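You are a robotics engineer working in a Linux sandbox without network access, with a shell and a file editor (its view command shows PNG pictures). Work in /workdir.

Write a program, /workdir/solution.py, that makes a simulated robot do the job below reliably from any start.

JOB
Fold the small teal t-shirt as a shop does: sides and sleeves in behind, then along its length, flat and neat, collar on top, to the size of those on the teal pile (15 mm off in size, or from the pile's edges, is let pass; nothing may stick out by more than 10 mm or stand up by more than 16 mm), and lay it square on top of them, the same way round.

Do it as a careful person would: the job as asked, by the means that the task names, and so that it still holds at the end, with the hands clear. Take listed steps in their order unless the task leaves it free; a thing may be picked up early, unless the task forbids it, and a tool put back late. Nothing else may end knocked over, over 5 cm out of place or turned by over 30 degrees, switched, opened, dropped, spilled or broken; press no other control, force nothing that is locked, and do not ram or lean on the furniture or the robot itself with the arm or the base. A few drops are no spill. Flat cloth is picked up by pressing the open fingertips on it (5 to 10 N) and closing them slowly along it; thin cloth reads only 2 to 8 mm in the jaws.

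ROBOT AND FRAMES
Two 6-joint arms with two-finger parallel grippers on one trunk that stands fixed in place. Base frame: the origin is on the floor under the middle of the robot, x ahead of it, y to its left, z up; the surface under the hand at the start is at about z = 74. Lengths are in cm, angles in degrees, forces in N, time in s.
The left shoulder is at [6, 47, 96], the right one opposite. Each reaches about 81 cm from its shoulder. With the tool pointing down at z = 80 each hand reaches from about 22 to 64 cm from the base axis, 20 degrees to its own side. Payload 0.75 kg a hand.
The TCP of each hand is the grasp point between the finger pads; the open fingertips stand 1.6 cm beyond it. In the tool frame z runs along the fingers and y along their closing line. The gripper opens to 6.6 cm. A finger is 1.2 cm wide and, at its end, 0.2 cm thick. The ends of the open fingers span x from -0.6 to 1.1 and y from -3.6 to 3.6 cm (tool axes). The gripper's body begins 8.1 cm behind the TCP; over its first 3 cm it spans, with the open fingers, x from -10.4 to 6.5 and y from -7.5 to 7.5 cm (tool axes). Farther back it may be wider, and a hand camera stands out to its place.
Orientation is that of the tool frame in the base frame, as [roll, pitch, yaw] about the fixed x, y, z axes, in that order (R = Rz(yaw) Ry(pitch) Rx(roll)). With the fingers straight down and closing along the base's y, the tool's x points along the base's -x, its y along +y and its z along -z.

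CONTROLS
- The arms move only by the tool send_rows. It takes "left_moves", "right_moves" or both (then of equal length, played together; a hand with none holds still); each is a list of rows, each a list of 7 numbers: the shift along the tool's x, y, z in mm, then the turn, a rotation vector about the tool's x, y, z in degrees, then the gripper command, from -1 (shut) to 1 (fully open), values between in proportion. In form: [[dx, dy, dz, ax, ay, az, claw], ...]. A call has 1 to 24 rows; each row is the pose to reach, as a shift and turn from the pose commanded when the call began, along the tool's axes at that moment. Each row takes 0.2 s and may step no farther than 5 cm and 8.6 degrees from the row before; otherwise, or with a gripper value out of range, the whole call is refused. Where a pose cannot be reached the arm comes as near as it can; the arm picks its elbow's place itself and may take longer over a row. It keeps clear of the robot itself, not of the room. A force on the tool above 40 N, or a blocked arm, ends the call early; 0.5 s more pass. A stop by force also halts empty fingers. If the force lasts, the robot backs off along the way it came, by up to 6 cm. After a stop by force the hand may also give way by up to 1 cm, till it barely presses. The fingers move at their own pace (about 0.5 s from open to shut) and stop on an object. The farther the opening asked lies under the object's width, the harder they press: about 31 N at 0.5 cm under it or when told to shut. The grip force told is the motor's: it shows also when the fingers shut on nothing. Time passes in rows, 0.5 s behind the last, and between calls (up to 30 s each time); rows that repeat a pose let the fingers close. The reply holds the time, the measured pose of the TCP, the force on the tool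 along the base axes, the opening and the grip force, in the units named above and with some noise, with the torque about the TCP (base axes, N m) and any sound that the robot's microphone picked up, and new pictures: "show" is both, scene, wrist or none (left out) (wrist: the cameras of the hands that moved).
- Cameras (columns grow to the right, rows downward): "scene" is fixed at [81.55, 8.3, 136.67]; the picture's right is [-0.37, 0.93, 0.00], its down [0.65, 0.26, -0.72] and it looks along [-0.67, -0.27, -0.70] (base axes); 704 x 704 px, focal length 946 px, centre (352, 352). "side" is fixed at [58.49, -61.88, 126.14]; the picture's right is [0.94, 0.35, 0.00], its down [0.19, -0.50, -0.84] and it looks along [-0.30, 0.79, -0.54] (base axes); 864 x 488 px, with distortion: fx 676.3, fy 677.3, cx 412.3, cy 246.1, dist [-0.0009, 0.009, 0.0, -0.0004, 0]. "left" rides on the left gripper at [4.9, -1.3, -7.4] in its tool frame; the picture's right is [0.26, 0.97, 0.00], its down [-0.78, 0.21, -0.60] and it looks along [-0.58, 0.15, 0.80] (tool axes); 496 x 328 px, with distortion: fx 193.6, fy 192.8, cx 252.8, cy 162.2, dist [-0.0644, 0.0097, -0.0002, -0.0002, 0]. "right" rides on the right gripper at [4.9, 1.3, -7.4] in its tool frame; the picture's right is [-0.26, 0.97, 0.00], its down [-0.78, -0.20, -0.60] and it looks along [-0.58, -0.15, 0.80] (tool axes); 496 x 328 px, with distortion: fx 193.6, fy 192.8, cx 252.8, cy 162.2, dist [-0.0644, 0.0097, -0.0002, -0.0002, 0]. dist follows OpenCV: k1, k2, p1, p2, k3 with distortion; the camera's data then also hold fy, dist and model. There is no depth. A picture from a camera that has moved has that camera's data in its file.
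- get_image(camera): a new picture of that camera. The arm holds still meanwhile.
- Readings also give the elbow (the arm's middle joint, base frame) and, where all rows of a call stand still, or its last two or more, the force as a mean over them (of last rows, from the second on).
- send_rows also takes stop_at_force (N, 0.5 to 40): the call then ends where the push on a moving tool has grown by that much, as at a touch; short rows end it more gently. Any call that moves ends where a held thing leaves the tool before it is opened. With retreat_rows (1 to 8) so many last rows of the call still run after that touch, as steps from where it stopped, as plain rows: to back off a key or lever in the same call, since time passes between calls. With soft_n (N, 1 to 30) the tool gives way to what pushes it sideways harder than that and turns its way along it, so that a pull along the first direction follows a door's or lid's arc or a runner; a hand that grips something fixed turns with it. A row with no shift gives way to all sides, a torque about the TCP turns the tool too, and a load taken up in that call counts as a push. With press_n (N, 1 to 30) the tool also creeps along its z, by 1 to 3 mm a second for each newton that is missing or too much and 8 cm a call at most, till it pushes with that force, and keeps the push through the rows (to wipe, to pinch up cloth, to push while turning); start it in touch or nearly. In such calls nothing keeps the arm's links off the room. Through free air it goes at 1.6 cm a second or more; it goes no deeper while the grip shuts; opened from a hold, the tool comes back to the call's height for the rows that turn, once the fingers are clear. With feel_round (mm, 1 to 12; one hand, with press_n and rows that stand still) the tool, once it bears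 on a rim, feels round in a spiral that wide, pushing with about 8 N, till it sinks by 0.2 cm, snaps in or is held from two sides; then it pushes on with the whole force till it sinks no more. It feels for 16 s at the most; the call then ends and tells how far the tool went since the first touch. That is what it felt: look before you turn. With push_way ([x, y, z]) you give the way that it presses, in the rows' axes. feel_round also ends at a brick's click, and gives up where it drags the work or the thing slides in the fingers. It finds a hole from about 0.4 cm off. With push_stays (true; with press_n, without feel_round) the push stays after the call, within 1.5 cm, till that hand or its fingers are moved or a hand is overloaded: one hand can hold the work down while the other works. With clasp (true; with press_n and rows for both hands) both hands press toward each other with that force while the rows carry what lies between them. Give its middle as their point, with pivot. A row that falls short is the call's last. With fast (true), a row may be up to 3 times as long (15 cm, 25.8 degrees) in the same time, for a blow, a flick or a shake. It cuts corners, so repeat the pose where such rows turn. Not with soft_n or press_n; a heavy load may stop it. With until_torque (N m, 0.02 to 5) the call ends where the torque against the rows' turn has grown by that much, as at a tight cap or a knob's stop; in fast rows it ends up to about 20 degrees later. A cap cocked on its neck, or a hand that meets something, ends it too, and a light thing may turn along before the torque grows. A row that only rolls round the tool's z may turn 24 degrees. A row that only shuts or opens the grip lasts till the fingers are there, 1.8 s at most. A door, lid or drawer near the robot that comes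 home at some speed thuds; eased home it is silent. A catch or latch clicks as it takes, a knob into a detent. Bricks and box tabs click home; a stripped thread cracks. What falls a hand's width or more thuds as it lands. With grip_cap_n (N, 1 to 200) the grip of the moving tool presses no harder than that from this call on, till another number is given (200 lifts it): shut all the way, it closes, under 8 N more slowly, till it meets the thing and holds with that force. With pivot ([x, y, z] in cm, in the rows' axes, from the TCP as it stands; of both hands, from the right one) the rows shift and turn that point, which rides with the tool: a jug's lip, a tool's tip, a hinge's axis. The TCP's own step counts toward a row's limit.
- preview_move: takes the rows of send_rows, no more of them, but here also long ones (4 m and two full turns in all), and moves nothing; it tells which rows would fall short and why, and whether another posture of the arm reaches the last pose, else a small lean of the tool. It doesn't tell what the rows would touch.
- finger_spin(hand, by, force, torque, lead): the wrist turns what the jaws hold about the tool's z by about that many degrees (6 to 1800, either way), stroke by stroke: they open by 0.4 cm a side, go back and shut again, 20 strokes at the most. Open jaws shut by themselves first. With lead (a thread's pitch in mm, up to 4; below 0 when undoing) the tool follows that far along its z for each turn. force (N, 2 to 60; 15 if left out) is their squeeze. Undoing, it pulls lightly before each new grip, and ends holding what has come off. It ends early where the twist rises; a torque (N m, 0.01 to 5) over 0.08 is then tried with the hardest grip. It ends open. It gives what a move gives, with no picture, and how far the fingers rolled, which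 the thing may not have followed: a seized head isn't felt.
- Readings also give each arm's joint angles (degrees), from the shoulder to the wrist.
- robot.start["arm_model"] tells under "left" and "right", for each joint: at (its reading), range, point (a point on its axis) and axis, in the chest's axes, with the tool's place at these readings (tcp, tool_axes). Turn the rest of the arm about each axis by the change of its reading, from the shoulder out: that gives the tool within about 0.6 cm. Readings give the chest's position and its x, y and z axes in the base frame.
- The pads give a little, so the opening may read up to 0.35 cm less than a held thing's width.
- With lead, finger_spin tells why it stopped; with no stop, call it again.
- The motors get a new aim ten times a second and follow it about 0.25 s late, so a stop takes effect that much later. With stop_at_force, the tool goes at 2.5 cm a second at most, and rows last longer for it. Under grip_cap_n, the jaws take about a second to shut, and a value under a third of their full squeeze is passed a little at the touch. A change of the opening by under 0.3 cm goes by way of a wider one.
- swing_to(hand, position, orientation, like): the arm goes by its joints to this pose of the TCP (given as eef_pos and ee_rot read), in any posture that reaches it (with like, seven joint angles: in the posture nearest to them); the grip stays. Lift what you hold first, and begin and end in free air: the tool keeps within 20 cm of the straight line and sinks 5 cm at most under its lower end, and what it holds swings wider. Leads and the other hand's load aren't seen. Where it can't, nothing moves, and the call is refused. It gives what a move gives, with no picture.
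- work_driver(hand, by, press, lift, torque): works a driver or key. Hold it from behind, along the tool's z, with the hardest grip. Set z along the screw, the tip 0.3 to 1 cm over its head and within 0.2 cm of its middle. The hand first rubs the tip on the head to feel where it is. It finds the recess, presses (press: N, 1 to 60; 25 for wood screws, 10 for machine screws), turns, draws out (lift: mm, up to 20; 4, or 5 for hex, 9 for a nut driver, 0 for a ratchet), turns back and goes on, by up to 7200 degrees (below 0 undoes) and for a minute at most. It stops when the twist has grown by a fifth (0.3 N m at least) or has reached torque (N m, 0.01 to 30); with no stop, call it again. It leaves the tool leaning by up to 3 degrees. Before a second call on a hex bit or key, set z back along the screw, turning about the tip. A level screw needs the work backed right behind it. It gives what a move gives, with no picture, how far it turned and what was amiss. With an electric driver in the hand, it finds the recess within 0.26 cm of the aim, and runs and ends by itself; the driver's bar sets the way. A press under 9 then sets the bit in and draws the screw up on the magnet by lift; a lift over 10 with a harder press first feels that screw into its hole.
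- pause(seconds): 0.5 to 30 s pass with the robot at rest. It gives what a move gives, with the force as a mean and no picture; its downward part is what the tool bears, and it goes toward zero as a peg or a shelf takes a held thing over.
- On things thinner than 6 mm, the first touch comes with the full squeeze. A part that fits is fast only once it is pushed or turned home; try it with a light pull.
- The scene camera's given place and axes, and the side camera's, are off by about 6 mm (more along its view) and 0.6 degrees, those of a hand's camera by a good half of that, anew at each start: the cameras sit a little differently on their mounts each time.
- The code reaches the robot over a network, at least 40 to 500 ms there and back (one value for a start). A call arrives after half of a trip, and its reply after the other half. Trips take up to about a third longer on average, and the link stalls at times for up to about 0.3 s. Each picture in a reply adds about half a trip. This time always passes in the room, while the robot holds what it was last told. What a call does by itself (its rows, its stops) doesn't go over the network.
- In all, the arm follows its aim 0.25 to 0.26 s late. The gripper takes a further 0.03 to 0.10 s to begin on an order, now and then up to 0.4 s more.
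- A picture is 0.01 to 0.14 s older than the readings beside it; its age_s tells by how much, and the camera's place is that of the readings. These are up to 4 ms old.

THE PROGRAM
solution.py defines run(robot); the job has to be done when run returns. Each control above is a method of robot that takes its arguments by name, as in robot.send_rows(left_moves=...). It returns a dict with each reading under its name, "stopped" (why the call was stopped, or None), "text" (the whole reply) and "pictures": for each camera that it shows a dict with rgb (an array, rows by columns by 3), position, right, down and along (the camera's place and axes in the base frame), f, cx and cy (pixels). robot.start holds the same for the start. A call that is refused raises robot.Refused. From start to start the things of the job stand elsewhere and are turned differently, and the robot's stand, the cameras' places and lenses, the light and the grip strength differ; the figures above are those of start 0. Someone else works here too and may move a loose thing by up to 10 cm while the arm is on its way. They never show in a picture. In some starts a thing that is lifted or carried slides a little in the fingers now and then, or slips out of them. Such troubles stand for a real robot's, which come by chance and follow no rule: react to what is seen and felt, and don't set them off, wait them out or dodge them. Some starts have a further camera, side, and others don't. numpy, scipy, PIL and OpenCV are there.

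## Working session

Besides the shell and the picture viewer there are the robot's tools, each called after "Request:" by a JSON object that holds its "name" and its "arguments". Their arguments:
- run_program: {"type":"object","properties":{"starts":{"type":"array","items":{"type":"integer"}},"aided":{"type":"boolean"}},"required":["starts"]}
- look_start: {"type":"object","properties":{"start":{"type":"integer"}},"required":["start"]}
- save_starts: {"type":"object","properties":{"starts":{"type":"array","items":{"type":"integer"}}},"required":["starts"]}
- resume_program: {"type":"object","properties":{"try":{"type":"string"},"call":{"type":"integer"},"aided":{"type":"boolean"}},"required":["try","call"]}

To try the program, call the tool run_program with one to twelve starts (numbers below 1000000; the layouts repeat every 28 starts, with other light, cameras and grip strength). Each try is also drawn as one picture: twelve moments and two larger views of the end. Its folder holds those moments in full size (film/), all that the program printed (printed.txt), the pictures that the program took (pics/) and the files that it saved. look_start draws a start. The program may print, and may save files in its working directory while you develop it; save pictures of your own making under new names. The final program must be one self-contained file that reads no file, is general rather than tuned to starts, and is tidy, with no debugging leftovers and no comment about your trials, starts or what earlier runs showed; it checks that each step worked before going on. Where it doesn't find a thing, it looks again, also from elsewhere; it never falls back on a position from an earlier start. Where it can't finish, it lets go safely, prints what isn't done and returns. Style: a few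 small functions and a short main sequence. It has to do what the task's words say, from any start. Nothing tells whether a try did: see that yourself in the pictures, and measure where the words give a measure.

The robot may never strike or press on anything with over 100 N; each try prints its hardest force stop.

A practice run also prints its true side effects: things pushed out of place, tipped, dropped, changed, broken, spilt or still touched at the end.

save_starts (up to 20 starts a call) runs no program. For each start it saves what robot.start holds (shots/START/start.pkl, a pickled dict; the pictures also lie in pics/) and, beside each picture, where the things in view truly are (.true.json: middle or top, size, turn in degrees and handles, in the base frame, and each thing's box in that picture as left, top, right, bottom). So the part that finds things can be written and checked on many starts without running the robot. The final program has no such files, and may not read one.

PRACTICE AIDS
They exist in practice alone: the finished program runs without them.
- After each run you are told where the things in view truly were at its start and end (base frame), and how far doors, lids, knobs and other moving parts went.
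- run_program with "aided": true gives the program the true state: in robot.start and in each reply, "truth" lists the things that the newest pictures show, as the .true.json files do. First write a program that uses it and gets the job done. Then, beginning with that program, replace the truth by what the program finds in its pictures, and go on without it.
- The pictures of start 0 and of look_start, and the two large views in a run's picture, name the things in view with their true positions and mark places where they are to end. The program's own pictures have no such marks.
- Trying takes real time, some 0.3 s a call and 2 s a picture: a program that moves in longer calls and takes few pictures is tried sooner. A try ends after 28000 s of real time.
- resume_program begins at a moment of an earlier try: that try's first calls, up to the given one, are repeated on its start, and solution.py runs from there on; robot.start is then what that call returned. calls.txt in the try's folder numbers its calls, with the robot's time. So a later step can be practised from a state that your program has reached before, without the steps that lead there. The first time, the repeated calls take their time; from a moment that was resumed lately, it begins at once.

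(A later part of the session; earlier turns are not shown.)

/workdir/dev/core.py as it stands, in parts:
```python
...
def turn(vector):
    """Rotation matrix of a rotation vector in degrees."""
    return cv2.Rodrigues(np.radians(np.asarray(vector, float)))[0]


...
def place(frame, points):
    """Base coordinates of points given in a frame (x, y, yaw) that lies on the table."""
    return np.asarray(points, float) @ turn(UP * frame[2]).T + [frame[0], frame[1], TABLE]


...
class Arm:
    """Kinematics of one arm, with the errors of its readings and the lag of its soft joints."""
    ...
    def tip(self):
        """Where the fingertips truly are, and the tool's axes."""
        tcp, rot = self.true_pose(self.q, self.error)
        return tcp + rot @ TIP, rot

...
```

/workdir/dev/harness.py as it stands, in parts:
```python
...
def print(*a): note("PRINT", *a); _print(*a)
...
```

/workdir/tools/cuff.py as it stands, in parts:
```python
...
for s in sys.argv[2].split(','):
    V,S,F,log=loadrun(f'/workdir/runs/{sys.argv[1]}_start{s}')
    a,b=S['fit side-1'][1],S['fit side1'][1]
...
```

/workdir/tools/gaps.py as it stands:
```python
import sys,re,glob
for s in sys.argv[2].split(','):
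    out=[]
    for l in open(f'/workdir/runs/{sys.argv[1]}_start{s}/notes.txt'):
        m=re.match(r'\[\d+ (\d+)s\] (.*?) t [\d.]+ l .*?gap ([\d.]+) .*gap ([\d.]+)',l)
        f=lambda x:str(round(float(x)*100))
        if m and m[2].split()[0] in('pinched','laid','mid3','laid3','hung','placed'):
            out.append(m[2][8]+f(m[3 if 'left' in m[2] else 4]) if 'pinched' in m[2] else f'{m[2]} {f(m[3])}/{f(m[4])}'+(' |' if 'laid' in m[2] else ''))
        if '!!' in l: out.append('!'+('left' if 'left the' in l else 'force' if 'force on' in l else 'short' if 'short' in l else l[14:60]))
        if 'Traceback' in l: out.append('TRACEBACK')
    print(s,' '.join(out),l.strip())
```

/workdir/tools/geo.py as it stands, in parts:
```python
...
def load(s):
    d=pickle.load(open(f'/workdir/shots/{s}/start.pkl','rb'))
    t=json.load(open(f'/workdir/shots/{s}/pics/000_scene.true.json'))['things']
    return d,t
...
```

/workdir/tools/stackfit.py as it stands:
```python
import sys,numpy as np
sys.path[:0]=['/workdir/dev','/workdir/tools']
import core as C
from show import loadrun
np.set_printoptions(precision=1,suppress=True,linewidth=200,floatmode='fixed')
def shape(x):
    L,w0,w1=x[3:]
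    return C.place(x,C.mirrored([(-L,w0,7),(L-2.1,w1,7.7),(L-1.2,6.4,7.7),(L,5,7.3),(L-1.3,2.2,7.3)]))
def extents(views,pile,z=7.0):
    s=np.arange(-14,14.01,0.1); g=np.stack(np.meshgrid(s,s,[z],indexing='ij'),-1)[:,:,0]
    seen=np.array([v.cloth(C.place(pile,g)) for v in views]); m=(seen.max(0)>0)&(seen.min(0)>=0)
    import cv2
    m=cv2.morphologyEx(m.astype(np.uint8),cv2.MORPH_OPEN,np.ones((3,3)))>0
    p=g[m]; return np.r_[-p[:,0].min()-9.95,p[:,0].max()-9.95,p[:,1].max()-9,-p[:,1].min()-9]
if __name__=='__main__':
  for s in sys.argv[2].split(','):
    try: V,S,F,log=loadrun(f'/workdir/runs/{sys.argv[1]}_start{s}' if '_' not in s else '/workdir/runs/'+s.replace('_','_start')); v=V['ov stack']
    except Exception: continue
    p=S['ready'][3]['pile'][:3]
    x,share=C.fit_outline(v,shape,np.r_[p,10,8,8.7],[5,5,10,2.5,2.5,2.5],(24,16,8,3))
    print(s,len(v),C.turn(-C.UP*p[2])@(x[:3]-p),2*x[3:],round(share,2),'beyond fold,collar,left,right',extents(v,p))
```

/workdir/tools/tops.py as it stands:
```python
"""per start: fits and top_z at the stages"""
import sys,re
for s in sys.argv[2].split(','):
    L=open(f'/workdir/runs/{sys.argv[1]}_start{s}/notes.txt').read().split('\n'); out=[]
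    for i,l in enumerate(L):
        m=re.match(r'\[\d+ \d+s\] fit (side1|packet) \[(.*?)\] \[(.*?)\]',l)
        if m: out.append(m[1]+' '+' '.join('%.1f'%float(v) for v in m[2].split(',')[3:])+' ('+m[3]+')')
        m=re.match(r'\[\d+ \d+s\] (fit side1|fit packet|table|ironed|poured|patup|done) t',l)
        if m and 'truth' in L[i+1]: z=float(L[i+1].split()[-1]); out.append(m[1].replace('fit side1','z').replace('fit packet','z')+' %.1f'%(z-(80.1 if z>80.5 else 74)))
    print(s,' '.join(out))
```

```bash
cd /workdir; S=27,0,9,13,3,24,15,25,12,20,4; python tools/gaps.py 021 $S; python tools/tops.py 021 $S; python tools/stackfit.py 021 27,0,9,13,3,24,15,25,20,4; grep -n "!!" runs/021_start*/notes.txt | cut -c1-260
```

```text
27 r21 l0 l21 laid 21/21 | l21 r21 laid 21/18 | l27 r42 laid3 24/39 | l69 r78 hung 63/75 placed 66/75 [304 2474s] end
0 r25 l17 laid 17/25 | l25 r20 laid 22/20 | l36 r28 laid3 31/25 | l67 r87 hung 64/73 placed 64/73 [285 2489s] end
9 r24 l16 laid 10/26 | l21 r19 laid 19/18 | l29 r35 laid3 27/22 | l70 r56 hung 67/53 placed 67/53 [277 2381s] end
13 r23 l12 laid 10/23 | l22 r22 laid 22/22 | l21 r22 laid3 20/18 | l66 r68 hung 47/61 placed 48/62 [277 2486s] end
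3 r23 l17 laid 13/23 | l23 r23 laid 23/23 | l36 r40 laid3 26/23 | l73 r69 hung 66/66 placed 69/66 [279 2608s] end
24 r40 l0 l20 laid 20/23 | l23 r20 laid 23/20 | l23 r33 !short laid3 23/33 | l73 r49 hung 66/49 placed 73/46 !short [294 2642s] end
15 r23 l0 l19 laid 17/23 | l21 r19 laid 21/17 | l38 r38 laid3 36/38 | l67 r82 hung 63/67 placed 65/69 [286 2705s] end
25 r23 l10 l23 laid 23/23 | l23 r25 laid 23/23 | l44 r29 laid3 44/27 | l63 r65 hung 59/49 placed 59/49 [308 2478s] end
12 r22 l15 laid 11/22 | l22 r15 laid 22/15 | l30 r30 laid3 22/26 | l67 r52 hung 63/52 placed 63/52 !short !short !short !short !short !force [281 2402s] end
20 r23 l18 laid 16/23 | l23 r21 laid 23/21 | l35 r18 laid3 32/18 | l62 r78 hung 60/69 placed 60/69 [275 2313s] end
4 r20 l0 l34 laid 31/20 | l24 r24 laid 24/24 | l20 r31 laid3 17/31 | l58 r82 hung 54/78 placed 51/78 [283 2430s] end
27 side1 8.5 8.3 7.5 8.3 (0.94) z 2.7 patup 2.4 patup 2.5 packet 9.3 8.3 8.3 (0.92) z 4.1 poured 3.6 patup 3.5 patup 3.5 patup 3.2 patup 3.1 patup 3.1 patup 3.0 done 3.0
0 side1 8.6 8.3 7.2 8.6 (0.87) z 2.5 patup 2.5 patup 2.5 packet 9.5 8.1 9.0 (0.9) z 3.6 poured 3.5 patup 3.4 patup 3.3 patup 3.1 patup 3.1 patup 3.0 patup 2.9 done 2.9
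9 side1 8.3 8.3 7.9 8.3 (1.0) z 3.4 patup 3.4 patup 3.4 patup 2.9 patup 2.6 packet 9.7 8.2 9.2 (0.9) z 3.4 poured 3.8 patup 3.8 patup 3.7 patup 3.3 patup 3.3 patup 3.1 patup 3.1 done 3.1
13 side1 9.1 8.3 8.6 9.4 (0.97) z 2.9 patup 2.8 patup 2.1 packet 9.5 8.8 9.3 (0.85) z 3.6 poured 3.3 patup 3.3 patup 3.2 patup 3.1 patup 3.1 patup 3.2 patup 3.0 done 3.0
3 side1 8.3 8.5 8.3 8.8 (0.97) z 2.9 patup 2.9 patup 2.9 patup 2.6 patup 2.6 packet 9.6 8.6 8.5 (0.91) z 3.5 poured 3.5 patup 3.4 patup 3.4 patup 3.0 patup 3.0 patup 3.0 patup 2.7 done 2.6
24 side1 8.4 8.4 7.4 8.7 (0.97) z 2.4 patup 2.3 patup 2.3 packet 9.9 8.2 8.8 (0.82) z 3.6 poured 3.7 patup 3.6 patup 3.6 patup 3.4 patup 3.3 patup 2.9 patup 2.9 done 2.9
15 side1 7.4 8.8 7.8 8.5 (1.0) z 2.3 patup 2.1 patup 2.1 patup 2.2 patup 2.2 packet 9.6 8.3 8.7 (0.91) z 3.4 poured 2.9 patup 2.9 patup 2.8 patup 2.7 patup 2.6 patup 2.6 patup 2.6 done 2.6
25 side1 7.8 8.2 7.9 8.7 (0.97) z 2.4 patup 2.3 patup 2.1 patup 2.1 patup 2.0 packet 9.5 8.3 8.6 (0.93) z 3.1 poured 3.3 patup 3.2 patup 3.2 patup 3.1 patup 2.7 patup 2.6 patup 2.6 done 2.6
12 side1 8.5 7.9 8.1 8.9 (1.0) z 2.9 patup 2.9 patup 2.9 patup 2.9 patup 2.9 packet 9.5 8.4 8.6 (0.97) z 3.6 poured 3.2 patup 3.1 patup 3.0 patup 2.8 patup 2.8 patup 2.8 patup 2.8
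20 side1 8.5 8.2 8.0 8.4 (1.0) z 2.8 patup 2.8 patup 2.8 patup 2.4 patup 2.4 packet 9.5 8.8 8.4 (0.95) z 3.6 poured 3.5 patup 3.4 patup 3.4 patup 3.3 patup 3.2 patup 3.0 patup 2.9 done 3.0
4 side1 7.2 8.2 7.8 8.6 (0.99) z 2.3 patup 2.2 patup 2.2 patup 2.1 patup 2.2 packet 9.4 8.1 8.4 (0.92) z 3.6 poured 3.6 patup 3.5 patup 3.5 patup 3.2 patup 3.2 patup 3.1 patup 3.0 done 3.0
27 8 [-0.3 -0.8 -4.7] [20.5 16.4 18.8] 0.81 beyond fold,collar,left,right [ 0.9  0.1 -1.0  1.2]
0 8 [-0.2 -0.0  0.4] [20.9 15.7 19.6] 0.83 beyond fold,collar,left,right [1.3 0.2 0.1 0.5]
9 4 [-0.2  0.3  2.8] [20.7 16.6 17.5] 0.87 beyond fold,collar,left,right [ 0.8 -0.2  0.2 -0.8]
13 8 [-0.1  0.3  0.7] [20.9 17.1 19.9] 0.86 beyond fold,collar,left,right [0.5 0.0 1.0 0.9]
3 4 [ 0.4  0.1 -1.2] [20.4 17.0 19.1] 0.92 beyond fold,collar,left,right [-0.2  0.4  0.7  0.5]
24 8 [0.5 0.9 3.2] [20.3 16.2 18.6] 0.77 beyond fold,collar,left,right [-0.3  0.3  1.0 -1.2]
15 4 [0.1 1.0 5.2] [20.6 16.1 19.4] 0.84 beyond fold,collar,left,right [ 0.5  0.1  1.9 -1.1]
25 8 [ 0.3 -0.0  0.3] [20.9 16.5 18.2] 0.9 beyond fold,collar,left,right [ 0.6  0.3 -0.2 -0.2]
20 4 [0.1 0.9 2.3] [20.8 17.0 17.8] 0.92 beyond fold,collar,left,right [ 0.6  0.3  1.0 -0.9]
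4 4 [0.5 0.0 0.9] [20.6 16.0 18.0] 0.86 beyond fold,collar,left,right [-0.1  0.3  0.3 -0.2]
runs/021_start12/notes.txt:137:[250 2346s] !! None ["left hand out of reach, approached as far as the arm can: row 5 (row 5: the arm can't take that pose from this posture; short by 0.8 cm and 1.0 degrees)"]
runs/021_start12/notes.txt:140:[254 2351s] !! None ["left hand out of reach, approached as far as the arm can: row 2 (row 2: the arm can't take that pose from this posture; short by 0.9 cm and 7.0 degrees)"]
runs/021_start12/notes.txt:147:[274 2389s] !! None ['right hand out of reach, approached as far as the arm can: row 1 (row 1: the arm would meet the other arm; short by 0.2 cm and 3.0 degrees)']
runs/021_start12/notes.txt:148:[275 2391s] !! None ['right hand out of reach, approached as far as the arm can: row 1 (row 1: the arm would meet the other arm; short by 0.5 cm and 7.0 degrees)']
runs/021_start12/notes.txt:153:[278 2394s] !! None ['right hand out of reach, approached as far as the arm can: row 1 (row 1: the arm would meet the other arm; short by 2.9 cm and 1.0 degrees)']
runs/021_start12/notes.txt:154:[279 2396s] !! stopped in row 11 (right hand): the force on the tool passed its limit at 40 N (the readings are from after the stop) (hand on the other arm); the commanded pose is now the measured one []
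runs/021_start22/notes.txt:21:[70 298s] !! stopped in row 6 (left hand): the held thing left the tool; the commanded pose is now the measured one []
runs/021_start24/notes.txt:68:[139 1177s] !! None ['right hand out of reach, approached as far as the arm can: row 14 (row 14: joint 2 at its end (1 is at the shoulder); short by 1.0 cm and 2.0 degrees)']
runs/021_start24/notes.txt:139:[252 2514s] !! None ["left hand out of reach, approached as far as the arm can: row 2 (row 2: the arm can't take that pose from this posture; short by 2.2 cm and 5.0 degrees)"]
```

```bash
cd /workdir && cat runs/021_start22/notes.txt | cut -c1-260 | tail -32; tail -12 runs/021_start12/notes.txt | cut -c1-300
```

```text
[41 131s] ov shirt t 74.1 l [58.4, 22.69, 85.67] err [-0.07, 1.34, -1.72] gap 4.0 Fz -1.8 r [36.99, 0.14, 87.35] err [-0.9, -0.2, 0.21] gap 4.0 Fz -3.8
[48 142s] fit shirt [26.2, -0.26, -0.35] [0.71] guess [27.33, -1.34, -0.57] start [25.33, -0.34, -0.57]
[54 150s] fit shirt [26.16, -0.34, -0.25] [0.83] guess [27.33, -1.34, -0.57] start [25.33, -0.34, -0.57]
[54 150s] fit shirt t 90.2 l [29.71, 13.99, 100.11] err [-0.29, -0.01, 0.11] gap 6.6 Fz 2.8 r [30.06, -13.93, 100.0] err [0.06, 0.07, -0.0] gap 6.6 Fz 3.0
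[54 150s]       truth [[26.5, -14.9, 74.2], [27.7, 15.0, 74.2], [56.7, 22.5, 74.1], [57.3, -23.5, 74.2]] [64.8, -0.3, 74.2] 74.9
[56 156s] hover right t 96.3 l [28.07, -15.14, 82.2] err [0.3, 0.04, 0.2] gap 6.6 Fz 1.9 r [53.35, -23.11, 81.79] err [-0.07, 0.04, -0.21] gap 6.6 Fz 0.1
[57 157s] edge shift -0.35
[60 175s] pressed right t 100.4 l [28.07, -15.15, 82.17] err [0.3, 0.03, 0.17] gap 6.6 Fz 1.8 r [53.59, -22.73, 74.01] err [-0.01, 0.12, -0.89] gap 2.88 Fz 11.3
[60 175s]       truth [[26.5, -14.9, 74.2], [27.7, 15.0, 74.2], [56.7, 22.5, 74.2], [57.3, -23.4, 74.2]] [64.8, -0.3, 74.2] 74.9
[62 204s] pinched right t 103.6 l [28.07, -15.17, 82.2] err [0.31, 0.01, 0.2] gap 6.6 Fz 1.1 r [54.62, -21.57, 74.07] err [1.02, 1.29, -0.83] gap 0.31 Fz 7.6
[62 204s]       truth [[26.5, -14.9, 74.2], [27.7, 14.9, 74.2], [57.0, 22.2, 74.1], [57.6, -23.2, 74.5]] [64.9, -0.8, 74.2] 75.4
[63 213s] hover left t 105.0 l [27.81, -14.99, 81.54] err [0.04, 0.19, -0.46] gap 6.6 Fz 0.8 r [54.63, -21.56, 74.07] err [1.02, 1.29, -0.83] gap 0.31 Fz 6.5
[64 215s] edge shift -0.75
[67 250s] pressed left t 109.1 l [27.98, -14.84, 74.36] err [-0.16, -0.31, -0.54] gap 2.82 Fz 8.0 r [54.63, -21.55, 74.05] err [1.03, 1.3, -0.85] gap 0.31 Fz 7.1
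[67 250s]       truth [[26.6, -15.0, 74.2], [27.5, 14.9, 74.2], [57.0, 22.2, 74.1], [57.7, -23.2, 74.5]] [64.9, -0.8, 74.2] 75.4
[69 279s] pinched left t 112.0 l [28.39, -14.07, 74.42] err [0.25, 0.46, -0.48] gap 0.15 Fz 7.2 r [54.67, -21.53, 74.07] err [1.06, 1.32, -0.83] gap 0.31 Fz 7.4
[69 279s]       truth [[27.5, -13.9, 74.1], [25.8, 13.2, 74.2], [56.1, 21.8, 74.1], [57.7, -23.1, 74.5]] [64.6, -0.9, 74.2] 75.4
[70 298s] !! stopped in row 6 (left hand): the held thing left the tool; the commanded pose is now the measured one []
[72 316s] hover left t 116.8 l [27.81, -14.03, 80.03] err [-0.43, 0.33, -1.97] gap 6.6 Fz -4.9 r [54.77, -21.51, 75.81] err [0.17, 0.01, 1.01] gap 0.28 Fz -4.4
[73 318s] edge shift 0.35
[76 342s] pressed left t 120.7 l [28.35, -15.18, 74.44] err [0.29, -0.52, -0.46] gap 3.19 Fz 8.1 r [54.77, -21.5, 75.89] err [0.16, 0.01, 1.09] gap 0.28 Fz -4.2
[76 342s]       truth [[27.4, -15.7, 74.2], [25.8, 13.2, 74.2], [56.1, 21.8, 74.1], [57.6, -23.1, 75.6]] [64.5, -0.9, 74.2] 77.1
[78 368s] pinched left t 123.8 l [28.7, -14.57, 74.47] err [0.64, 0.09, -0.43] gap 0.22 Fz 7.4 r [54.78, -21.48, 75.97] err [0.17, 0.04, 1.17] gap 0.28 Fz -3.6
[78 368s]       truth [[28.3, -14.3, 74.4], [25.3, 12.4, 74.2], [55.6, 21.6, 74.2], [57.6, -23.2, 75.8]] [64.4, -0.9, 74.2] 77.1
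[82 418s] laid t 129.2 l [29.16, -4.37, 75.66] err [0.17, 0.03, 0.66] gap 0.22 Fz -5.8 r [55.17, 1.6, 76.54] err [0.47, 0.22, 0.94] gap 0.28 Fz 0.4
[82 418s]       truth [[28.6, -4.6, 75.7], [25.3, 12.3, 74.3], [55.6, 21.6, 74.2], [58.0, 1.8, 77.8]] [64.3, -1.0, 74.2] 78.5
[84 433s] ov side-1 t 134.4 l [29.22, 18.49, 89.45] err [0.21, -0.11, 0.45] gap 6.6 Fz -2.0 r [53.16, -16.16, 89.51] err [0.17, -0.0, -0.09] gap 6.6 Fz -1.6
[90 441s] fit side-1 [25.49, -2.74, 2.61, 6.19, 8.69] [0.98] guess [26.16, -0.34, -0.25] start [24.6, -2.39, 2.75]
[90 441s] fit side-1 t 140.6 l [53.06, 11.11, 94.64] err [0.06, 0.11, -0.36] gap 6.6 Fz -3.1 r [53.06, -11.05, 95.55] err [0.06, -0.05, 0.55] gap 6.6 Fz -2.9
[90 441s]       truth [[28.0, -3.7, 75.7], [25.3, 12.3, 74.2], [55.6, 21.6, 74.2], [57.5, 4.2, 75.5]] [64.3, -1.0, 74.2] 76.3
[90 441s] PRINT Not done: folding the shirt and laying it on the pile; a fold has not come to lie where it should.
[92 447s] end
[272 2385s]       truth [[42.9, -8.3, 80.7], [46.5, -20.1, 80.5], [39.4, -11.8, 80.9], [42.1, -20.6, 81.8]] [46.4, -13.3, 80.3] 82.9
[272 2385s]       pile [[37.7, -17.1, 79.1, 21.0], [37.0, -16.9, 77.0, 23.0], [37.5, -16.8, 75.0, 21.0]]
[274 2389s] !! None ['right hand out of reach, approached as far as the arm can: row 1 (row 1: the arm would meet the other arm; short by 0.2 cm and 3.0 degrees)']
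[275 2391s] !! None ['right hand out of reach, approached as far as the arm can: row 1 (row 1: the arm would meet the other arm; short by 0.5 cm and 7.0 degrees)']
[277 2393s] shoved t 475.8 l [34.66, -5.71, 88.97] err [2.14, 0.83, 0.91] gap 6.59 Fz -1.6 r [32.51, -9.06, 92.39] err [0.0, 0.0, 0.0] gap 6.59 Fz 1.2
[277 2393s]       truth [[42.9, -8.3, 80.7], [46.5, -20.1, 80.5], [39.4, -11.8, 80.9], [42.1, -20.6, 81.8]] [46.4, -13.3, 80.3] 82.9
[277 2393s]       pile [[37.7, -17.1, 79.1, 21.0], [37.0, -16.9, 77.0, 23.0], [37.5, -16.8, 75.0, 21.0]]
[277 2393s] along 0.01 goal [45.56, -38.3, 18.73]
[278 2394s] !! None ['right hand out of reach, approached as far as the arm can: row 1 (row 1: the arm would meet the other arm; short by 2.9 cm and 1.0 degrees)']
[279 2396s] !! stopped in row 11 (right hand): the force on the tool passed its limit at 40 N (the readings are from after the stop) (hand on the other arm); the commanded pose is now the measured one []
[279 2396s] PRINT Not done: laying the shirt on the pile, with the pile in its place; the hands were halted (stopped in row 11 (right hand): the force on the tool passed its limit at 40 N (the readings are from after the stop) (hand on the other arm); the commanded pose is now the measured one).
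[281 2402s] end
```

```bash
cd /workdir && sed -n 128,150p runs/021_start12/notes.txt | cut -c1-260; python - <<'E'
import pickle,numpy as np
log=pickle.load(open('runs/021_start12/log.pkl','rb'))
calls=[l for l in log if l[0]=='call']
for i,c in enumerate(calls):
    if 236<=i<=266:
        r=c[3]; print(i+1,c[1],list(c[2].keys()),r.get('left_joint angles'),r.get('left_eef_pos'),r.get('right_joint angles'))
E
```

```text
[239 2196s] pat t 414.0 l [40.47, -9.77, 81.42] err [0.04, -0.11, -1.05] gap 3.51 Fz 9.1 r [44.7, -21.77, 81.31] err [0.07, 0.09, -0.53] gap 3.51 Fz 6.5
[241 2221s] patup t 415.5 l [39.91, -9.21, 84.82] err [-0.35, 0.28, -1.08] gap 3.51 Fz -6.3 r [44.88, -21.72, 85.38] err [-0.0, -0.08, -0.52] gap 3.51 Fz -6.2
[241 2221s]       truth [[42.9, -8.3, 80.7], [46.4, -20.1, 80.4], [39.4, -11.7, 80.9], [42.1, -20.6, 81.9]] [46.3, -13.3, 80.3] 82.9
[243 2260s] pat t 419.5 l [41.28, -12.69, 81.42] err [0.01, -0.16, -0.5] gap 3.51 Fz 7.8 r [43.68, -18.29, 81.35] err [-0.05, -0.01, -1.1] gap 3.51 Fz 7.0
[245 2282s] patup t 421.1 l [41.18, -12.53, 85.44] err [-0.32, 0.23, -0.46] gap 3.51 Fz -7.0 r [43.56, -18.42, 85.13] err [-0.07, -0.05, -0.77] gap 3.51 Fz -5.6
[245 2282s]       truth [[42.9, -8.3, 80.7], [46.5, -20.1, 80.5], [39.4, -11.8, 80.9], [42.1, -20.6, 81.8]] [46.3, -13.3, 80.3] 82.9
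[247 2323s] pat t 425.3 l [35.84, -15.03, 81.47] err [0.1, -0.13, -0.69] gap 4.03 Fz 7.6 r [38.27, -20.47, 81.48] err [0.09, -0.02, -0.74] gap 4.0 Fz 7.5
[249 2344s] patup t 427.0 l [35.69, -14.64, 85.61] err [-0.2, 0.26, -0.29] gap 4.03 Fz -6.1 r [37.83, -20.63, 85.1] err [-0.2, -0.12, -0.8] gap 4.0 Fz -5.9
[249 2344s]       truth [[42.9, -8.3, 80.7], [46.5, -20.1, 80.5], [39.4, -11.8, 80.9], [42.1, -20.6, 81.8]] [46.4, -13.3, 80.3] 82.9
[250 2346s] !! None ["left hand out of reach, approached as far as the arm can: row 5 (row 5: the arm can't take that pose from this posture; short by 0.8 cm and 1.0 degrees)"]
[253 2349s] patted t 429.8 l [33.34, -5.63, 86.77] err [0.43, -1.37, 2.67] gap 6.59 Fz -0.1 r [42.31, -29.45, 86.28] err [-0.56, 0.98, 2.18] gap 6.59 Fz 2.1
[253 2349s]       truth [[42.9, -8.3, 80.7], [46.5, -20.1, 80.5], [39.4, -11.8, 80.9], [42.1, -20.6, 81.8]] [46.4, -13.3, 80.3] 82.9
[254 2351s] !! None ["left hand out of reach, approached as far as the arm can: row 2 (row 2: the arm can't take that pose from this posture; short by 0.9 cm and 7.0 degrees)"]
[255 2352s] ov stack t 433.5 l [32.53, -6.55, 88.06] err [0.0, 0.0, 0.0] gap 6.59 Fz -4.5 r [39.68, -29.14, 88.01] err [0.0, 0.0, 0.0] gap 6.59 Fz -4.2
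[264 2370s] fit stack [37.86, -17.19, 22.27, 10.45, 8.67, 9.26] [0.78] guess [37.89, -17.35, 20.84] start [37.89, -17.35, 20.84]
[272 2385s] fit stack [37.75, -17.05, 22.28, 10.39, 7.98, 9.63] [0.92] guess [37.89, -17.35, 20.84] start [37.89, -17.35, 20.84]
[272 2385s] fit stack t 467.0 l [32.51, -6.86, 88.93] err [-0.01, -0.31, 0.87] gap 6.59 Fz -2.4 r [31.66, -14.15, 95.96] err [0.01, 0.08, -0.27] gap 6.59 Fz 0.4
[272 2385s]       truth [[42.9, -8.3, 80.7], [46.5, -20.1, 80.5], [39.4, -11.8, 80.9], [42.1, -20.6, 81.8]] [46.4, -13.3, 80.3] 82.9
[272 2385s]       pile [[37.7, -17.1, 79.1, 21.0], [37.0, -16.9, 77.0, 23.0], [37.5, -16.8, 75.0, 21.0]]
[274 2389s] !! None ['right hand out of reach, approached as far as the arm can: row 1 (row 1: the arm would meet the other arm; short by 0.2 cm and 3.0 degrees)']
[275 2391s] !! None ['right hand out of reach, approached as far as the arm can: row 1 (row 1: the arm would meet the other arm; short by 0.5 cm and 7.0 degrees)']
[277 2393s] shoved t 475.8 l [34.66, -5.71, 88.97] err [2.14, 0.83, 0.91] gap 6.59 Fz -1.6 r [32.51, -9.06, 92.39] err [0.0, 0.0, 0.0] gap 6.59 Fz 1.2
[277 2393s]       truth [[42.9, -8.3, 80.7], [46.5, -20.1, 80.5], [39.4, -11.8, 80.9], [42.1, -20.6, 81.8]] [46.4, -13.3, 80.3] 82.9
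237 get_image ['camera'] None None None
238 send_rows ['left_moves', 'right_moves'] [56.6, 45.3, 0.0, 77.0, 40.8, 15.3, -52.3] [38.89, -9.18, 83.17] [13.9, 37.7, 0.0, 93.0, 51.0, 69.0, -122.4]
239 send_rows ['left_moves', 'right_moves', 'press_n', 'push_way'] [56.7, 46.6, 0.0, 77.1, 46.1, 13.9, -57.4] [38.91, -9.31, 82.15] [13.9, 38.5, 0.0, 92.9, 51.6, 68.6, -123.0]
240 send_rows ['left_moves', 'right_moves'] [56.7, 42.0, 0.0, 77.3, 30.9, 19.1, -42.1] [38.5, -8.68, 85.55] [13.9, 33.8, 0.0, 92.2, 50.2, 71.7, -118.7]
241 get_image ['camera'] None None None
242 send_rows ['left_moves', 'right_moves'] [57.6, 51.4, 0.0, 65.3, 25.8, 20.0, -35.9] [39.85, -11.98, 82.56] [18.5, 36.7, 0.0, 93.5, 53.4, 65.9, -120.8]
243 send_rows ['left_moves', 'right_moves', 'press_n', 'push_way'] [57.7, 52.1, 0.0, 65.3, 27.5, 18.9, -37.3] [39.84, -12.13, 82.06] [18.4, 38.2, 0.0, 93.5, 54.2, 65.4, -122.0]
244 send_rows ['left_moves', 'right_moves'] [57.6, 48.0, 0.0, 64.6, 21.2, 24.0, -31.4] [39.86, -11.95, 86.12] [18.4, 33.8, 0.0, 92.6, 51.6, 69.0, -115.8]
245 get_image ['camera'] None None None
246 send_rows ['left_moves', 'right_moves'] [63.9, 49.6, 0.0, 68.8, 15.9, 15.8, -22.7] [34.34, -14.29, 82.88] [18.0, 29.1, 0.0, 109.3, 56.5, 61.7, -128.6]
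247 send_rows ['left_moves', 'right_moves', 'press_n', 'push_way'] [63.9, 50.5, 0.0, 68.8, 17.7, 14.4, -24.5] [34.41, -14.43, 82.16] [17.8, 30.2, 0.0, 109.4, 57.4, 61.1, -129.8]
248 send_rows ['left_moves', 'right_moves'] [63.9, 46.0, 0.0, 67.9, 10.4, 21.2, -17.1] [34.45, -13.97, 86.36] [17.9, 24.9, 0.0, 109.2, 54.2, 64.5, -123.4]
249 get_image ['camera'] None None None
250 send_rows ['left_moves', 'right_moves'] [61.3, 29.0, 0.0, 100.2, 84.1, 7.5, -92.7] [31.7, -5.24, 87.61] [3.2, 28.9, 0.0, 101.8, 49.3, 77.4, -129.4]
251 get_image ['camera'] None None None
252 get_image ['camera'] None None None
253 get_image ['camera'] None None None
254 send_rows ['left_moves', 'right_moves'] [62.9, 28.1, 0.0, 99.5, 76.4, 6.1, -83.7] [30.8, -6.13, 88.8] [5.9, 20.9, 0.0, 107.8, 45.6, 74.0, -124.9]
255 pause ['seconds'] [62.9, 28.1, 0.0, 99.4, 76.1, 6.1, -83.6] [30.83, -6.13, 88.88] [5.9, 20.7, 0.0, 108.0, 45.4, 73.8, -124.9]
256 send_rows ['right_moves'] [62.9, 28.0, 0.0, 99.3, 76.0, 6.1, -83.5] [30.89, -6.19, 89.08] [35.0, 7.0, 0.0, 108.8, -6.5, 49.4, 23.5]
257 send_rows ['right_moves'] [62.9, 27.9, 0.0, 99.3, 76.0, 6.0, -83.5] [30.9, -6.25, 89.23] [30.1, 21.1, 0.0, 82.1, 11.8, 75.5, 99.9]
258 get_image ['camera'] None None None
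259 send_rows ['right_moves'] [62.9, 27.8, 0.0, 99.2, 75.9, 6.0, -83.5] [30.93, -6.28, 89.33] [28.8, 19.2, 0.0, 84.3, 7.2, 86.3, 40.6]
260 get_image ['camera'] None None None
261 send_rows ['right_moves'] [63.0, 27.8, 0.0, 99.2, 75.9, 6.0, -83.5] [30.94, -6.29, 89.4] [44.1, 40.5, 0.0, 48.9, 4.3, 101.8, 26.9]
262 get_image ['camera'] None None None
263 send_rows ['right_moves'] [64.2, 27.7, 0.0, 99.1, 75.7, 6.0, -84.8] [29.76, -6.83, 89.48] [53.3, 22.6, 0.0, 79.3, -7.8, 88.0, -30.7]
264 get_image ['camera'] None None None
265 send_rows ['right_moves'] [63.0, 27.6, 0.0, 99.1, 75.7, 6.0, -83.5] [30.92, -6.31, 89.6] [31.0, 29.3, 0.0, 64.8, 10.6, 91.0, 70.6]
266 get_image ['camera'] None None None
267 send_rows ['right_moves'] [63.0, 27.5, 0.0, 99.1, 75.7, 6.0, -83.5] [30.95, -6.34, 89.67] [33.3, 23.1, 0.0, 74.8, 2.0, 94.2, 16.2]
```

```bash
cd /workdir && NOFIT=1 python tools/show.py /tmp/a.png 5 380 021 27,0,9,13,3,24,15,25,20,4 'fr:ov stack@-14,14,-14,14,7.7' 2>&1 | tail -3; cat tools/show.py
```

```text
"""show.py out cols width RUNPREFIX starts(comma) items...   item: ov:TAG (top-down mosaic) | TAG:cam[@x0,y0,x1,y1] | TAG:fix@x,y,z,r (best fixed camera, cropped round a point)"""
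import sys,pickle,glob,json,os,numpy as np,cv2
sys.path[:0]=['/workdir/dev','/workdir/tools']
import core as C
from geo import proj,grid
def loadrun(d):
    log=pickle.load(open(d+'/log.pkl','rb')); st=[l for l in log if l[0]=='state'][-1][3]; arms={}
    for n in st: arms[n]=C.Arm.__new__(C.Arm); arms[n].__dict__.update(st[n])
    V={}; tag='start'; S={}; gaps={n:6.6 for n in arms}; n=0; start={}
    for l in log:
        if l[0]=='mark':
            tag=l[1]
            while tag in start: tag+='+'
            start[tag]=n
        if l[0]=='call':
            n+=1
            if 'clock' in l[3]: gaps={h:l[3][h+'_finger_gap'] for h in arms}
        if l[0]=='state': S[tag]=(start[tag],l[2],l[3],l[4])
        if l[0]=='view': a=arms[l[1]]; a.q=l[3]; a.gap=gaps[l[1]]; V.setdefault(tag,[]).append(C.View(a,l[2] if l[2]['rgb'].ndim==3 else {**l[2],'rgb':cv2.imdecode(l[2]['rgb'],1)}))
    calls=[l for l in log if l[0]=='call']; F={}
    for cam in ('side','scene'):
        idx=[i+1 for i,l in enumerate(calls) if l[1]=='get_image' and l[2]['camera']==cam]; files=sorted(glob.glob(f'{d}/pics/*_{cam}.png'))[-len(idx):]
        for f,i in zip(files,idx):
            for t,s in S.items():
                if s[0]<i<=s[1]: F.setdefault(t,{})[cam]=f
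    return V,S,F,log
def mosaic(views,x=(20,72),y=(-27,27),k=8,z=74.5,f=np.zeros(3)):
    X,Y=np.meshgrid(np.arange(x[1],x[0],-1/k),np.arange(y[1],y[0],-1/k),indexing='ij'); P=C.place(f,np.stack([X,Y,X*0+z-74],-1)); acc=0; W=1e-9
    for v in views:
        uv=v.pixels(P).astype(np.float32); ok=cv2.distanceTransform(np.pad(~np.isnan(v.red),1).astype(np.uint8),cv2.DIST_L2,3)[1:-1,1:-1].clip(0,15)
        pos,_=v.camera(); w=cv2.remap(ok,uv[...,0],uv[...,1],cv2.INTER_LINEAR)*((pos[2]-z)/np.linalg.norm(P-pos,axis=-1))**30
        acc=acc+w[...,None]*cv2.remap(v.picture['rgb'],uv[...,0],uv[...,1],cv2.INTER_CUBIC); W=W+w
    return grid((acc/W[...,None]).astype(np.uint8),x,y,k)
if __name__=='__main__':
    out,cols,w,pre,starts=sys.argv[1],int(sys.argv[2]),int(sys.argv[3]),sys.argv[4],sys.argv[5]; ims=[]
    for s in starts.split(','):
        V,S,F,log=loadrun(f'/workdir/runs/{pre}_start{s}' if '_' not in s else '/workdir/runs/'+s.replace('_','_start'))
        for it in sys.argv[6:]:
            it,_,arg=it.partition('@'); arg=list(map(float,arg.split(','))) if arg else None; a,b=it.split(':')
            try:
                if a=='ov':
                    arg=arg or [20,72,-27,27,74.3]; k=w/(arg[3]-arg[2]); im=np.ascontiguousarray(mosaic(V[b],arg[0:2],arg[2:4],k,arg[4]))
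                    st=S.get('fit'+b[2:],[0,0,0,{}])[3]; o=st.get('outline', C.place(st['fit'],C.mirrored(C.HALF_SHIRT)) if len(st.get('fit',''))==3 else None)
                    if o is not None and 'NOFIT' not in os.environ:
                        for p in C.along_outline(o,C.point_counts(o)//2+1)[0]: cv2.circle(im,(int((arg[3]-p[1])*k),int((arg[1]-p[0])*k)),1,(255,0,255),-1)
                elif a=='fr':
                    st=S.get('fit'+b[2:],[0,0,0,{}])[3]; f=S['ready'][3]['pile'] if 'stack' in b else st.get('x',np.array([26.5,0,0])); arg=arg or [-14,14,-14,14,7.3 if 'stack' in b else 1]; k=w/(arg[3]-arg[2])
                    im=np.ascontiguousarray(mosaic(V[b],arg[0:2],arg[2:4],k,74+arg[4],f))
                    if 'stack' in b: cv2.rectangle(im,(int((arg[3]-9)*k),int((arg[1]-9.95)*k)),(int((arg[3]+9)*k),int((arg[1]+9.95)*k)),(255,0,255),1)
                elif b in('left','right'):
                    im=[v for v in V[a] if v.arm.name==b][0].picture['rgb']
                    if arg: c=list(map(int,arg)); im=im[c[1]:c[3],c[0]:c[2]]
                else:
                    best=None
                    for cam,f in F[a].items():
                        if b not in('fix',cam): continue
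                        c=json.load(open(f[:-3]+'json')); im=cv2.imread(f)[...,::-1]; sc=0
                        if arg:
                            u=proj(c,np.array(arg[:3])); r=arg[3]*c['f']/np.linalg.norm(np.array(arg[:3])-c['position']); M=np.array([[w/2/r,0,w/2-u[0]*w/2/r],[0,w/2/r,w*.375-u[1]*w/2/r]])
                            im=cv2.warpAffine(np.ascontiguousarray(im),M,(w,int(w*.75)),flags=cv2.INTER_CUBIC); g=im.astype(float); sc=((g[...,1:].mean(-1)-g[...,0])/(g.sum(-1)+25)>0.09).mean()
                        if best is None or sc>best[0]: best=sc,im
                    im=best[1]
            except (KeyError,IndexError,TypeError): im=np.zeros((w//2,w,3),np.uint8)
            im=cv2.resize(np.ascontiguousarray(im),(w,int(im.shape[0]*w/im.shape[1])),interpolation=cv2.INTER_AREA if w<im.shape[1] else cv2.INTER_CUBIC)
            im=(im*min(1.8,235/max(1,np.percentile(im[...,1],97)))).clip(0,255).astype(np.uint8)
            cv2.putText(im,f'{s} {it}',(22,24),0,0.45,(255,40,40),1); ims.append(im)
    rows=[]
    for i in range(0,len(ims),cols):
        r=ims[i:i+cols]; h=max(x.shape[0] for x in r)
        rows.append(np.hstack([np.pad(x,((0,h-x.shape[0]),(0,0),(0,0))) for x in r]+[np.zeros((h,w,3),np.uint8)]*(cols-len(r))))
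    cv2.imwrite(out,np.vstack(rows)[...,::-1])
```

View /tmp/a.png

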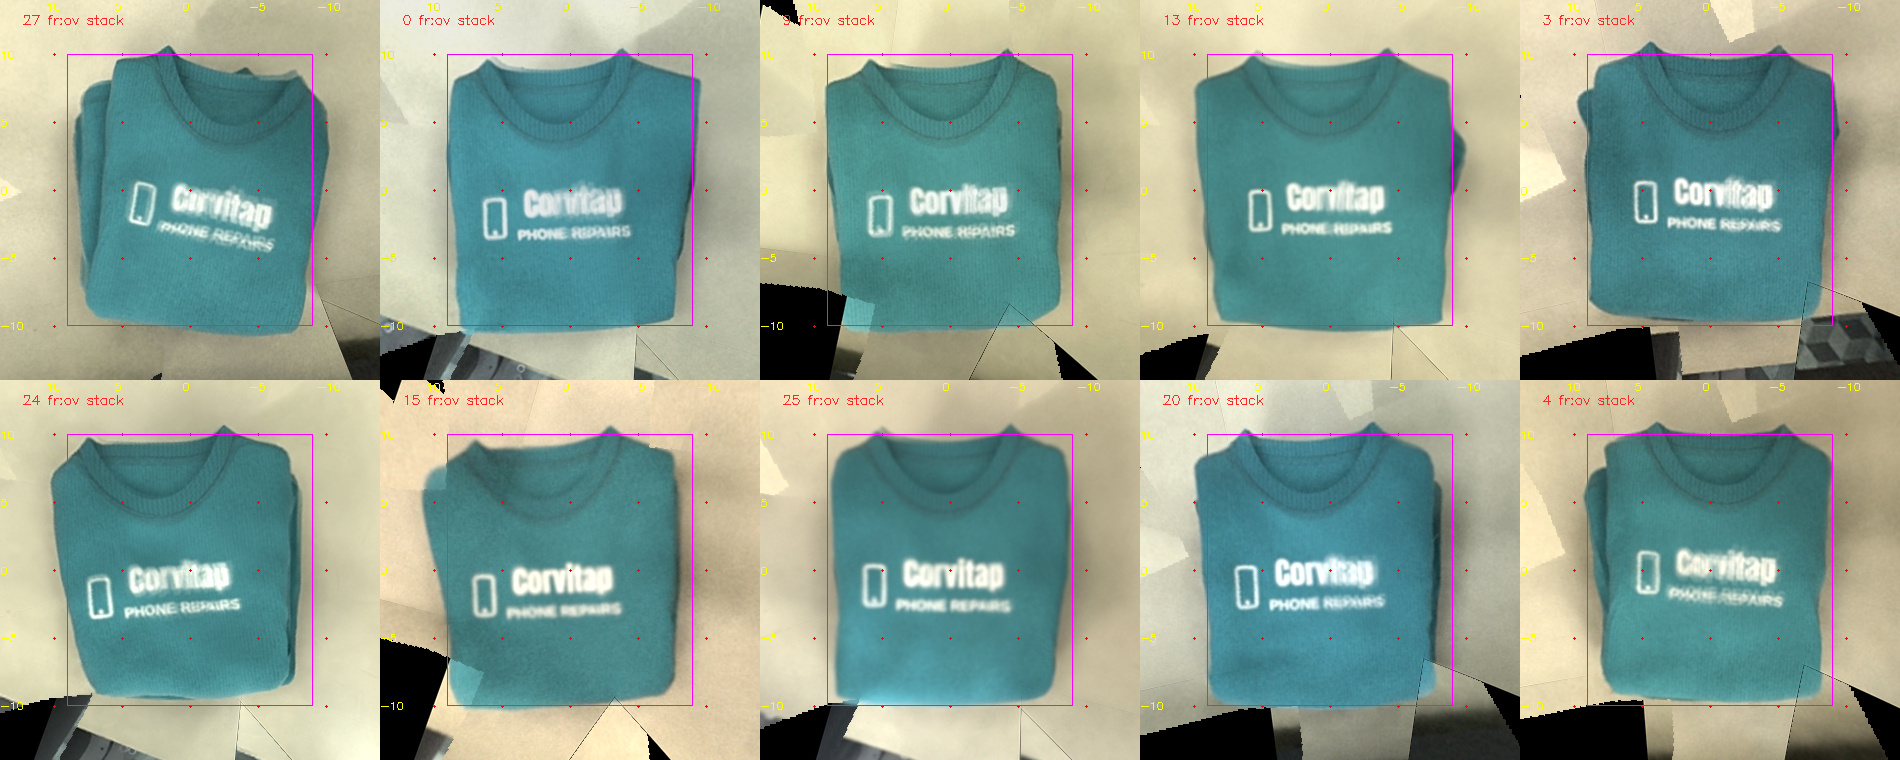

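```bash
cd /workdir && cat > tools/skew.py <<'E'
"""skew.py RUN starts: neck and tips in the frame of the two hands from pinch to placement"""
import sys,pickle,numpy as np
sys.path[:0]=['/workdir/dev']
import core as C
np.set_printoptions(precision=1,suppress=True,linewidth=200)
for s in sys.argv[2].split(','):
    d=f'/workdir/runs/{sys.argv[1]}_start{s}' if '_' not in s else '/workdir/runs/'+s.replace('_','_start')
    log=pickle.load(open(d+'/log.pkl','rb')); on=False; truth=None; out=[]
    for l in log:
        if l[0]=='call' and l[3].get('truth'): truth=l[3]['truth']
        if l[0]=='state':
            if l[1]=='ready':
                on=True; pk=l[4]['x']; pile=l[4]['pile']; fr=np.r_[C.place(pk,(-pk[3],0,0))[:2],pk[2]-180]
            if on and l[1] in('ready','pressed left','pinched left','pressed right','pinched right','hung','placed','poured'):
                arms={}
                for n in l[3]: arms[n]=C.Arm.__new__(C.Arm); arms[n].__dict__.update(l[3][n])
                f=pile if l[1] in('hung','placed','poured') else fr
                loc=lambda p:(np.array(p)-[f[0],f[1],74])@C.turn(C.UP*f[2])
                t=[x for x in truth if 'neck' in x]
                if not t: continue
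                t=t[0]
                out.append(f"   {l[1]:14s} L{loc(arms['left'].tip()[0])} R{loc(arms['right'].tip()[0])} neck{loc(t['neck'])} mid{loc(t['centre'])} hem{loc(t['own_corners'][0])}{loc(t['own_corners'][1])}")
    print(s,'packet',pk,'pile',pile); print('\n'.join(o for o in out if len(sys.argv)<4 or any(k in o for k in sys.argv[3].split(','))))
E
python tools/skew.py 021 27,15,24,25,20
```

```text
27 packet [ 37.5  11.6 178.3   9.2   8.8   8.3] pile [ 35.6 -17.2  -4.6]
   ready          L[-9.5 20.4 25.3] R[-15.5 -26.2  20.1] neck[-18.4  -0.2   0.2] mid[-9.1 -0.3  1.2] hem[-18.1   1.7   0.4][-19.3  -4.4   0.6]
   pressed left   L[-0.6  6.1  1.1] R[-0.8 -6.2  8.2] neck[-18.3   0.1   0.2] mid[-9.  -0.2  1.1] hem[-17.8   2.1   0.4][-19.2  -4.1   0.6]
   pinched left   L[-2.   6.1  1.2] R[-0.8 -6.2  8.1] neck[-17.9   0.7   0.2] mid[-8.8 -0.   1.1] hem[-17.3   2.7   0.4][-19.   -3.4   0.6]
   pressed right  L[-2.1  6.1  1.2] R[-1.7 -6.   0.8] neck[-18.    0.5   0.2] mid[-8.8 -0.   1. ] hem[-17.4   2.6   0.4][-19.   -3.6   0.6]
   pinched right  L[-2.1  6.1  1.2] R[-3.  -6.1  0.9] neck[-17.7   0.    0.2] mid[-8.8 -0.2  1. ] hem[-17.4   2.1   0.4][-18.6  -4.2   0.6]
   hung           L[11.7  5.9 28.2] R[11.9 -6.1 28.3] neck[11.7 -2.1 11.4] mid[10.7 -0.9 21.6] hem[ 9.9  2.6 11.9][ 9.2 -5.8 12.6]
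   placed         L[-6.4  6.   7.5] R[-6.9 -5.8  8.2] neck[ 8.  -3.7  6.3] mid[-1.6 -1.1  7.6] hem[7.  3.6 6.6][ 3.9 -7.   7. ]
   poured         L[-10.9   6.1  12.4] R[-10.2  -6.2  13.8] neck[ 7.7 -3.   6.3] mid[-2.  -1.   7.5] hem[7.1 3.7 6.6][ 4.  -6.9  7. ]
15 packet [ 37.8  11.1 178.1   9.5   8.7   8.5] pile [ 41.5 -17.5  21.2]
   ready          L[-10.   21.1  26. ] R[ -9.1 -25.4  20.1] neck[-17.7  -0.1   0.2] mid[-8.5 -0.   1.1] hem[-18.    1.5   0.4][-18.5  -1.9   0.2]
   pressed left   L[-1.2  6.1  1.1] R[-1.1 -6.2  7.9] neck[-17.6  -0.    0.2] mid[-8.5 -0.   1. ] hem[-17.9   1.6   0.4][-18.5  -1.8   0.2]
   pinched left   L[-2.7  5.9  1.2] R[-1.1 -6.2  7.8] neck[-17.2   0.5   0.2] mid[-8.3  0.3  1. ] hem[-17.4   2.4   0.5][-18.2  -1.3   0.2]
   pressed right  L[-2.8  6.   1.1] R[-0.7 -6.1  0.9] neck[-17.2   0.3   0.2] mid[-8.3  0.3  1. ] hem[-17.5   2.2   0.5][-18.2  -1.5   0.2]
   pinched right  L[-2.8  6.   1.1] R[-2.  -5.9  1. ] neck[-16.9  -0.3   0.2] mid[-8.1  0.2  1. ] hem[-17.3   1.7   0.5][-17.7  -2.    0.2]
   hung           L[12.2  6.  28.1] R[12.  -6.1 28.5] neck[14.  -0.2 10.7] mid[12.2  0.1 20.8] hem[11.1  4.6 11.5][12.2 -4.1 11.4]
   placed         L[-6.1  6.1  7.6] R[-6.7 -5.8  8.1] neck[9.6 1.4 6.3] mid[-0.   0.7  7.3] hem[7.9 6.5 6.8][ 8.3 -3.5  7. ]
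   poured         L[-11.1   6.4  12.1] R[-10.1  -6.1  13.7] neck[9.6 1.9 6.3] mid[-0.3  0.8  7.2] hem[8.  6.6 6.7][ 8.4 -3.3  6.8]
24 packet [ 37.6  11.4 178.3   9.7   8.4   8.8] pile [ 41.7 -17.3  21.7]
   ready          L[-9.9 20.8 26. ] R[ -9.  -25.7  20. ] neck[-18.   -0.1   0.2] mid[-9.1 -0.2  1.1] hem[-19.    1.9   0.2][-19.   -1.8   0.2]
   pressed left   L[-1.7  6.4  0.9] R[-1.3 -6.1  8.3] neck[-17.9   0.    0.2] mid[-9.  -0.2  1. ] hem[-18.9   2.1   0.2][-19.   -1.7   0.2]
   pinched left   L[-3.6  6.4  1. ] R[-1.3 -6.1  8.2] neck[-17.8   0.4   0.2] mid[-9.   0.1  1.1] hem[-18.7   2.4   0.2][-18.8  -1.3   0.2]
   pressed right  L[-3.7  6.4  1. ] R[-1.2 -6.   0.8] neck[-17.7   0.2   0.2] mid[-9. -0.  1.] hem[-18.7   2.3   0.3][-18.7  -1.5   0.2]
   pinched right  L[-3.7  6.4  1. ] R[-2.7 -6.1  0.9] neck[-17.3  -0.4   0.2] mid[-8.8 -0.1  1. ] hem[-18.5   1.6   0.2][-18.2  -2.3   0.2]
   hung           L[12.5  5.9 27.9] R[12.7 -6.1 29.6] neck[14.8 -1.1 12.2] mid[12.4 -0.8 22. ] hem[11.1  0.6 12.1][11.5 -6.1 13. ]
   placed         L[-5.5  5.7  7.5] R[-6.3 -5.8  8.2] neck[9.  1.9 6.3] mid[-0.1  0.4  7.6] hem[7.7 3.2 7.1][ 7.5 -4.4  6.8]
   poured         L[-10.8   6.5  11.5] R[-9.9 -5.9 13.5] neck[8.9 2.2 6.4] mid[-0.4  0.6  7.5] hem[7.8 3.4 6.9][ 7.6 -4.4  6.8]
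25 packet [ 37.6  10.9 177.8   9.5   8.7   8.7] pile [ 41.4 -17.2  17.8]
   ready          L[-9.9 21.1 26. ] R[ -9.7 -25.3  19.9] neck[-17.8   0.2   0.2] mid[-8.4 -0.1  1.1] hem[-17.7   2.6   0.5][-18.   -2.7   0.5]
   pressed left   L[-1.1  6.1  0.9] R[-1.2 -6.1  8.2] neck[-17.7   0.3   0.2] mid[-8.3  0.   1. ] hem[-17.5   2.9   0.5][-18.   -2.6   0.5]
   pinched left   L[-2.4  6.   1. ] R[-1.2 -6.2  8.1] neck[-17.3   0.9   0.2] mid[-8.   0.3  1.1] hem[-17.1   3.4   0.5][-17.5  -2.1   0.5]
   pressed right  L[-2.5  6.   1. ] R[-1.  -5.9  0.7] neck[-17.2   0.7   0.2] mid[-8.   0.3  1. ] hem[-17.1   3.3   0.5][-17.5  -2.3   0.5]
   pinched right  L[-2.5  6.   1. ] R[-2.3 -5.8  0.8] neck[-17.    0.2   0.2] mid[-7.9  0.2  1. ] hem[-17.    2.8   0.5][-17.2  -2.8   0.5]
   hung           L[11.7  6.1 27.8] R[12.  -5.8 28.9] neck[13.2 -0.9 10.8] mid[11.9 -0.3 21.3] hem[10.3  2.1 12.1][11.4 -4.9 12.5]
   placed         L[-6.1  5.8  7.6] R[-6.6 -5.9  8.2] neck[10.   0.2  6.2] mid[0.1 0.  7.5] hem[7.5 4.8 7. ][ 7.6 -5.   7.8]
   poured         L[-10.9   6.3  11.9] R[-10.1  -6.   13.8] neck[10.   0.5  6.2] mid[-0.1  0.1  7.4] hem[7.6 4.8 6.8][ 7.8 -5.1  7.5]
20 packet [ 37.5  11.1 178.1   9.5   9.4   8.4] pile [ 35.  -16.8  -5.6]
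   ready          L[-9.8 20.8 25.8] R[-15.7 -25.6  19.8] neck[-19.   -0.3   0.2] mid[-9.3 -0.4  1.1] hem[-17.5   2.6   0.5][-19.2  -3.1   0.5]
   pressed left   L[-1.5  6.   1. ] R[-1.2 -6.1  8.2] neck[-18.9  -0.2   0.2] mid[-9.2 -0.4  1. ] hem[-17.3   2.8   0.7][-19.1  -3.    0.5]
   pinched left   L[-3.   6.2  1. ] R[-1.3 -6.2  8.1] neck[-18.5   0.2   0.2] mid[-9.   0.   1.1] hem[-16.8   3.1   0.9][-18.7  -2.6   0.5]
   pressed right  L[-3.1  6.2  1. ] R[-0.5 -5.9  0.8] neck[-18.4   0.    0.2] mid[-8.9  0.   1. ] hem[-16.9   3.    0.9][-18.6  -2.9   0.5]
   pinched right  L[-3.1  6.2  1. ] R[-1.5 -6.2  0.8] neck[-18.1  -0.7   0.2] mid[-8.6 -0.2  1. ] hem[-16.7   2.4   0.9][-17.9  -3.7   0.5]
   hung           L[11.8  5.7 27.4] R[12.1 -6.2 28.7] neck[12.7 -1.9 10.2] mid[11.4 -0.9 20.8] hem[10.6  3.4 11.6][ 9.7 -5.9 12.2]
   placed         L[-6.1  6.2  7.2] R[-6.5 -5.8  8.5] neck[9.6 0.5 5.7] mid[-0.5  0.3  7.5] hem[6.6 6.9 6.6][ 6.2 -5.5  6.5]
   poured         L[-11.2   6.1  12. ] R[-10.4  -6.1  13.8] neck[9.  1.7 6.2] mid[-1.2  0.5  7.4] hem[5.5 7.7 6.6][ 6.1 -5.   6.5]
```

```bash
cd /workdir && NOFIT=1 python tools/show.py /tmp/a.png 4 470 021 27,15,24 'fr:ov turned+' 'hung:left' 'hung:right' 'hung:side@44,-15,88,16' 2>&1 | tail -3
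```

```text
(no output)
```

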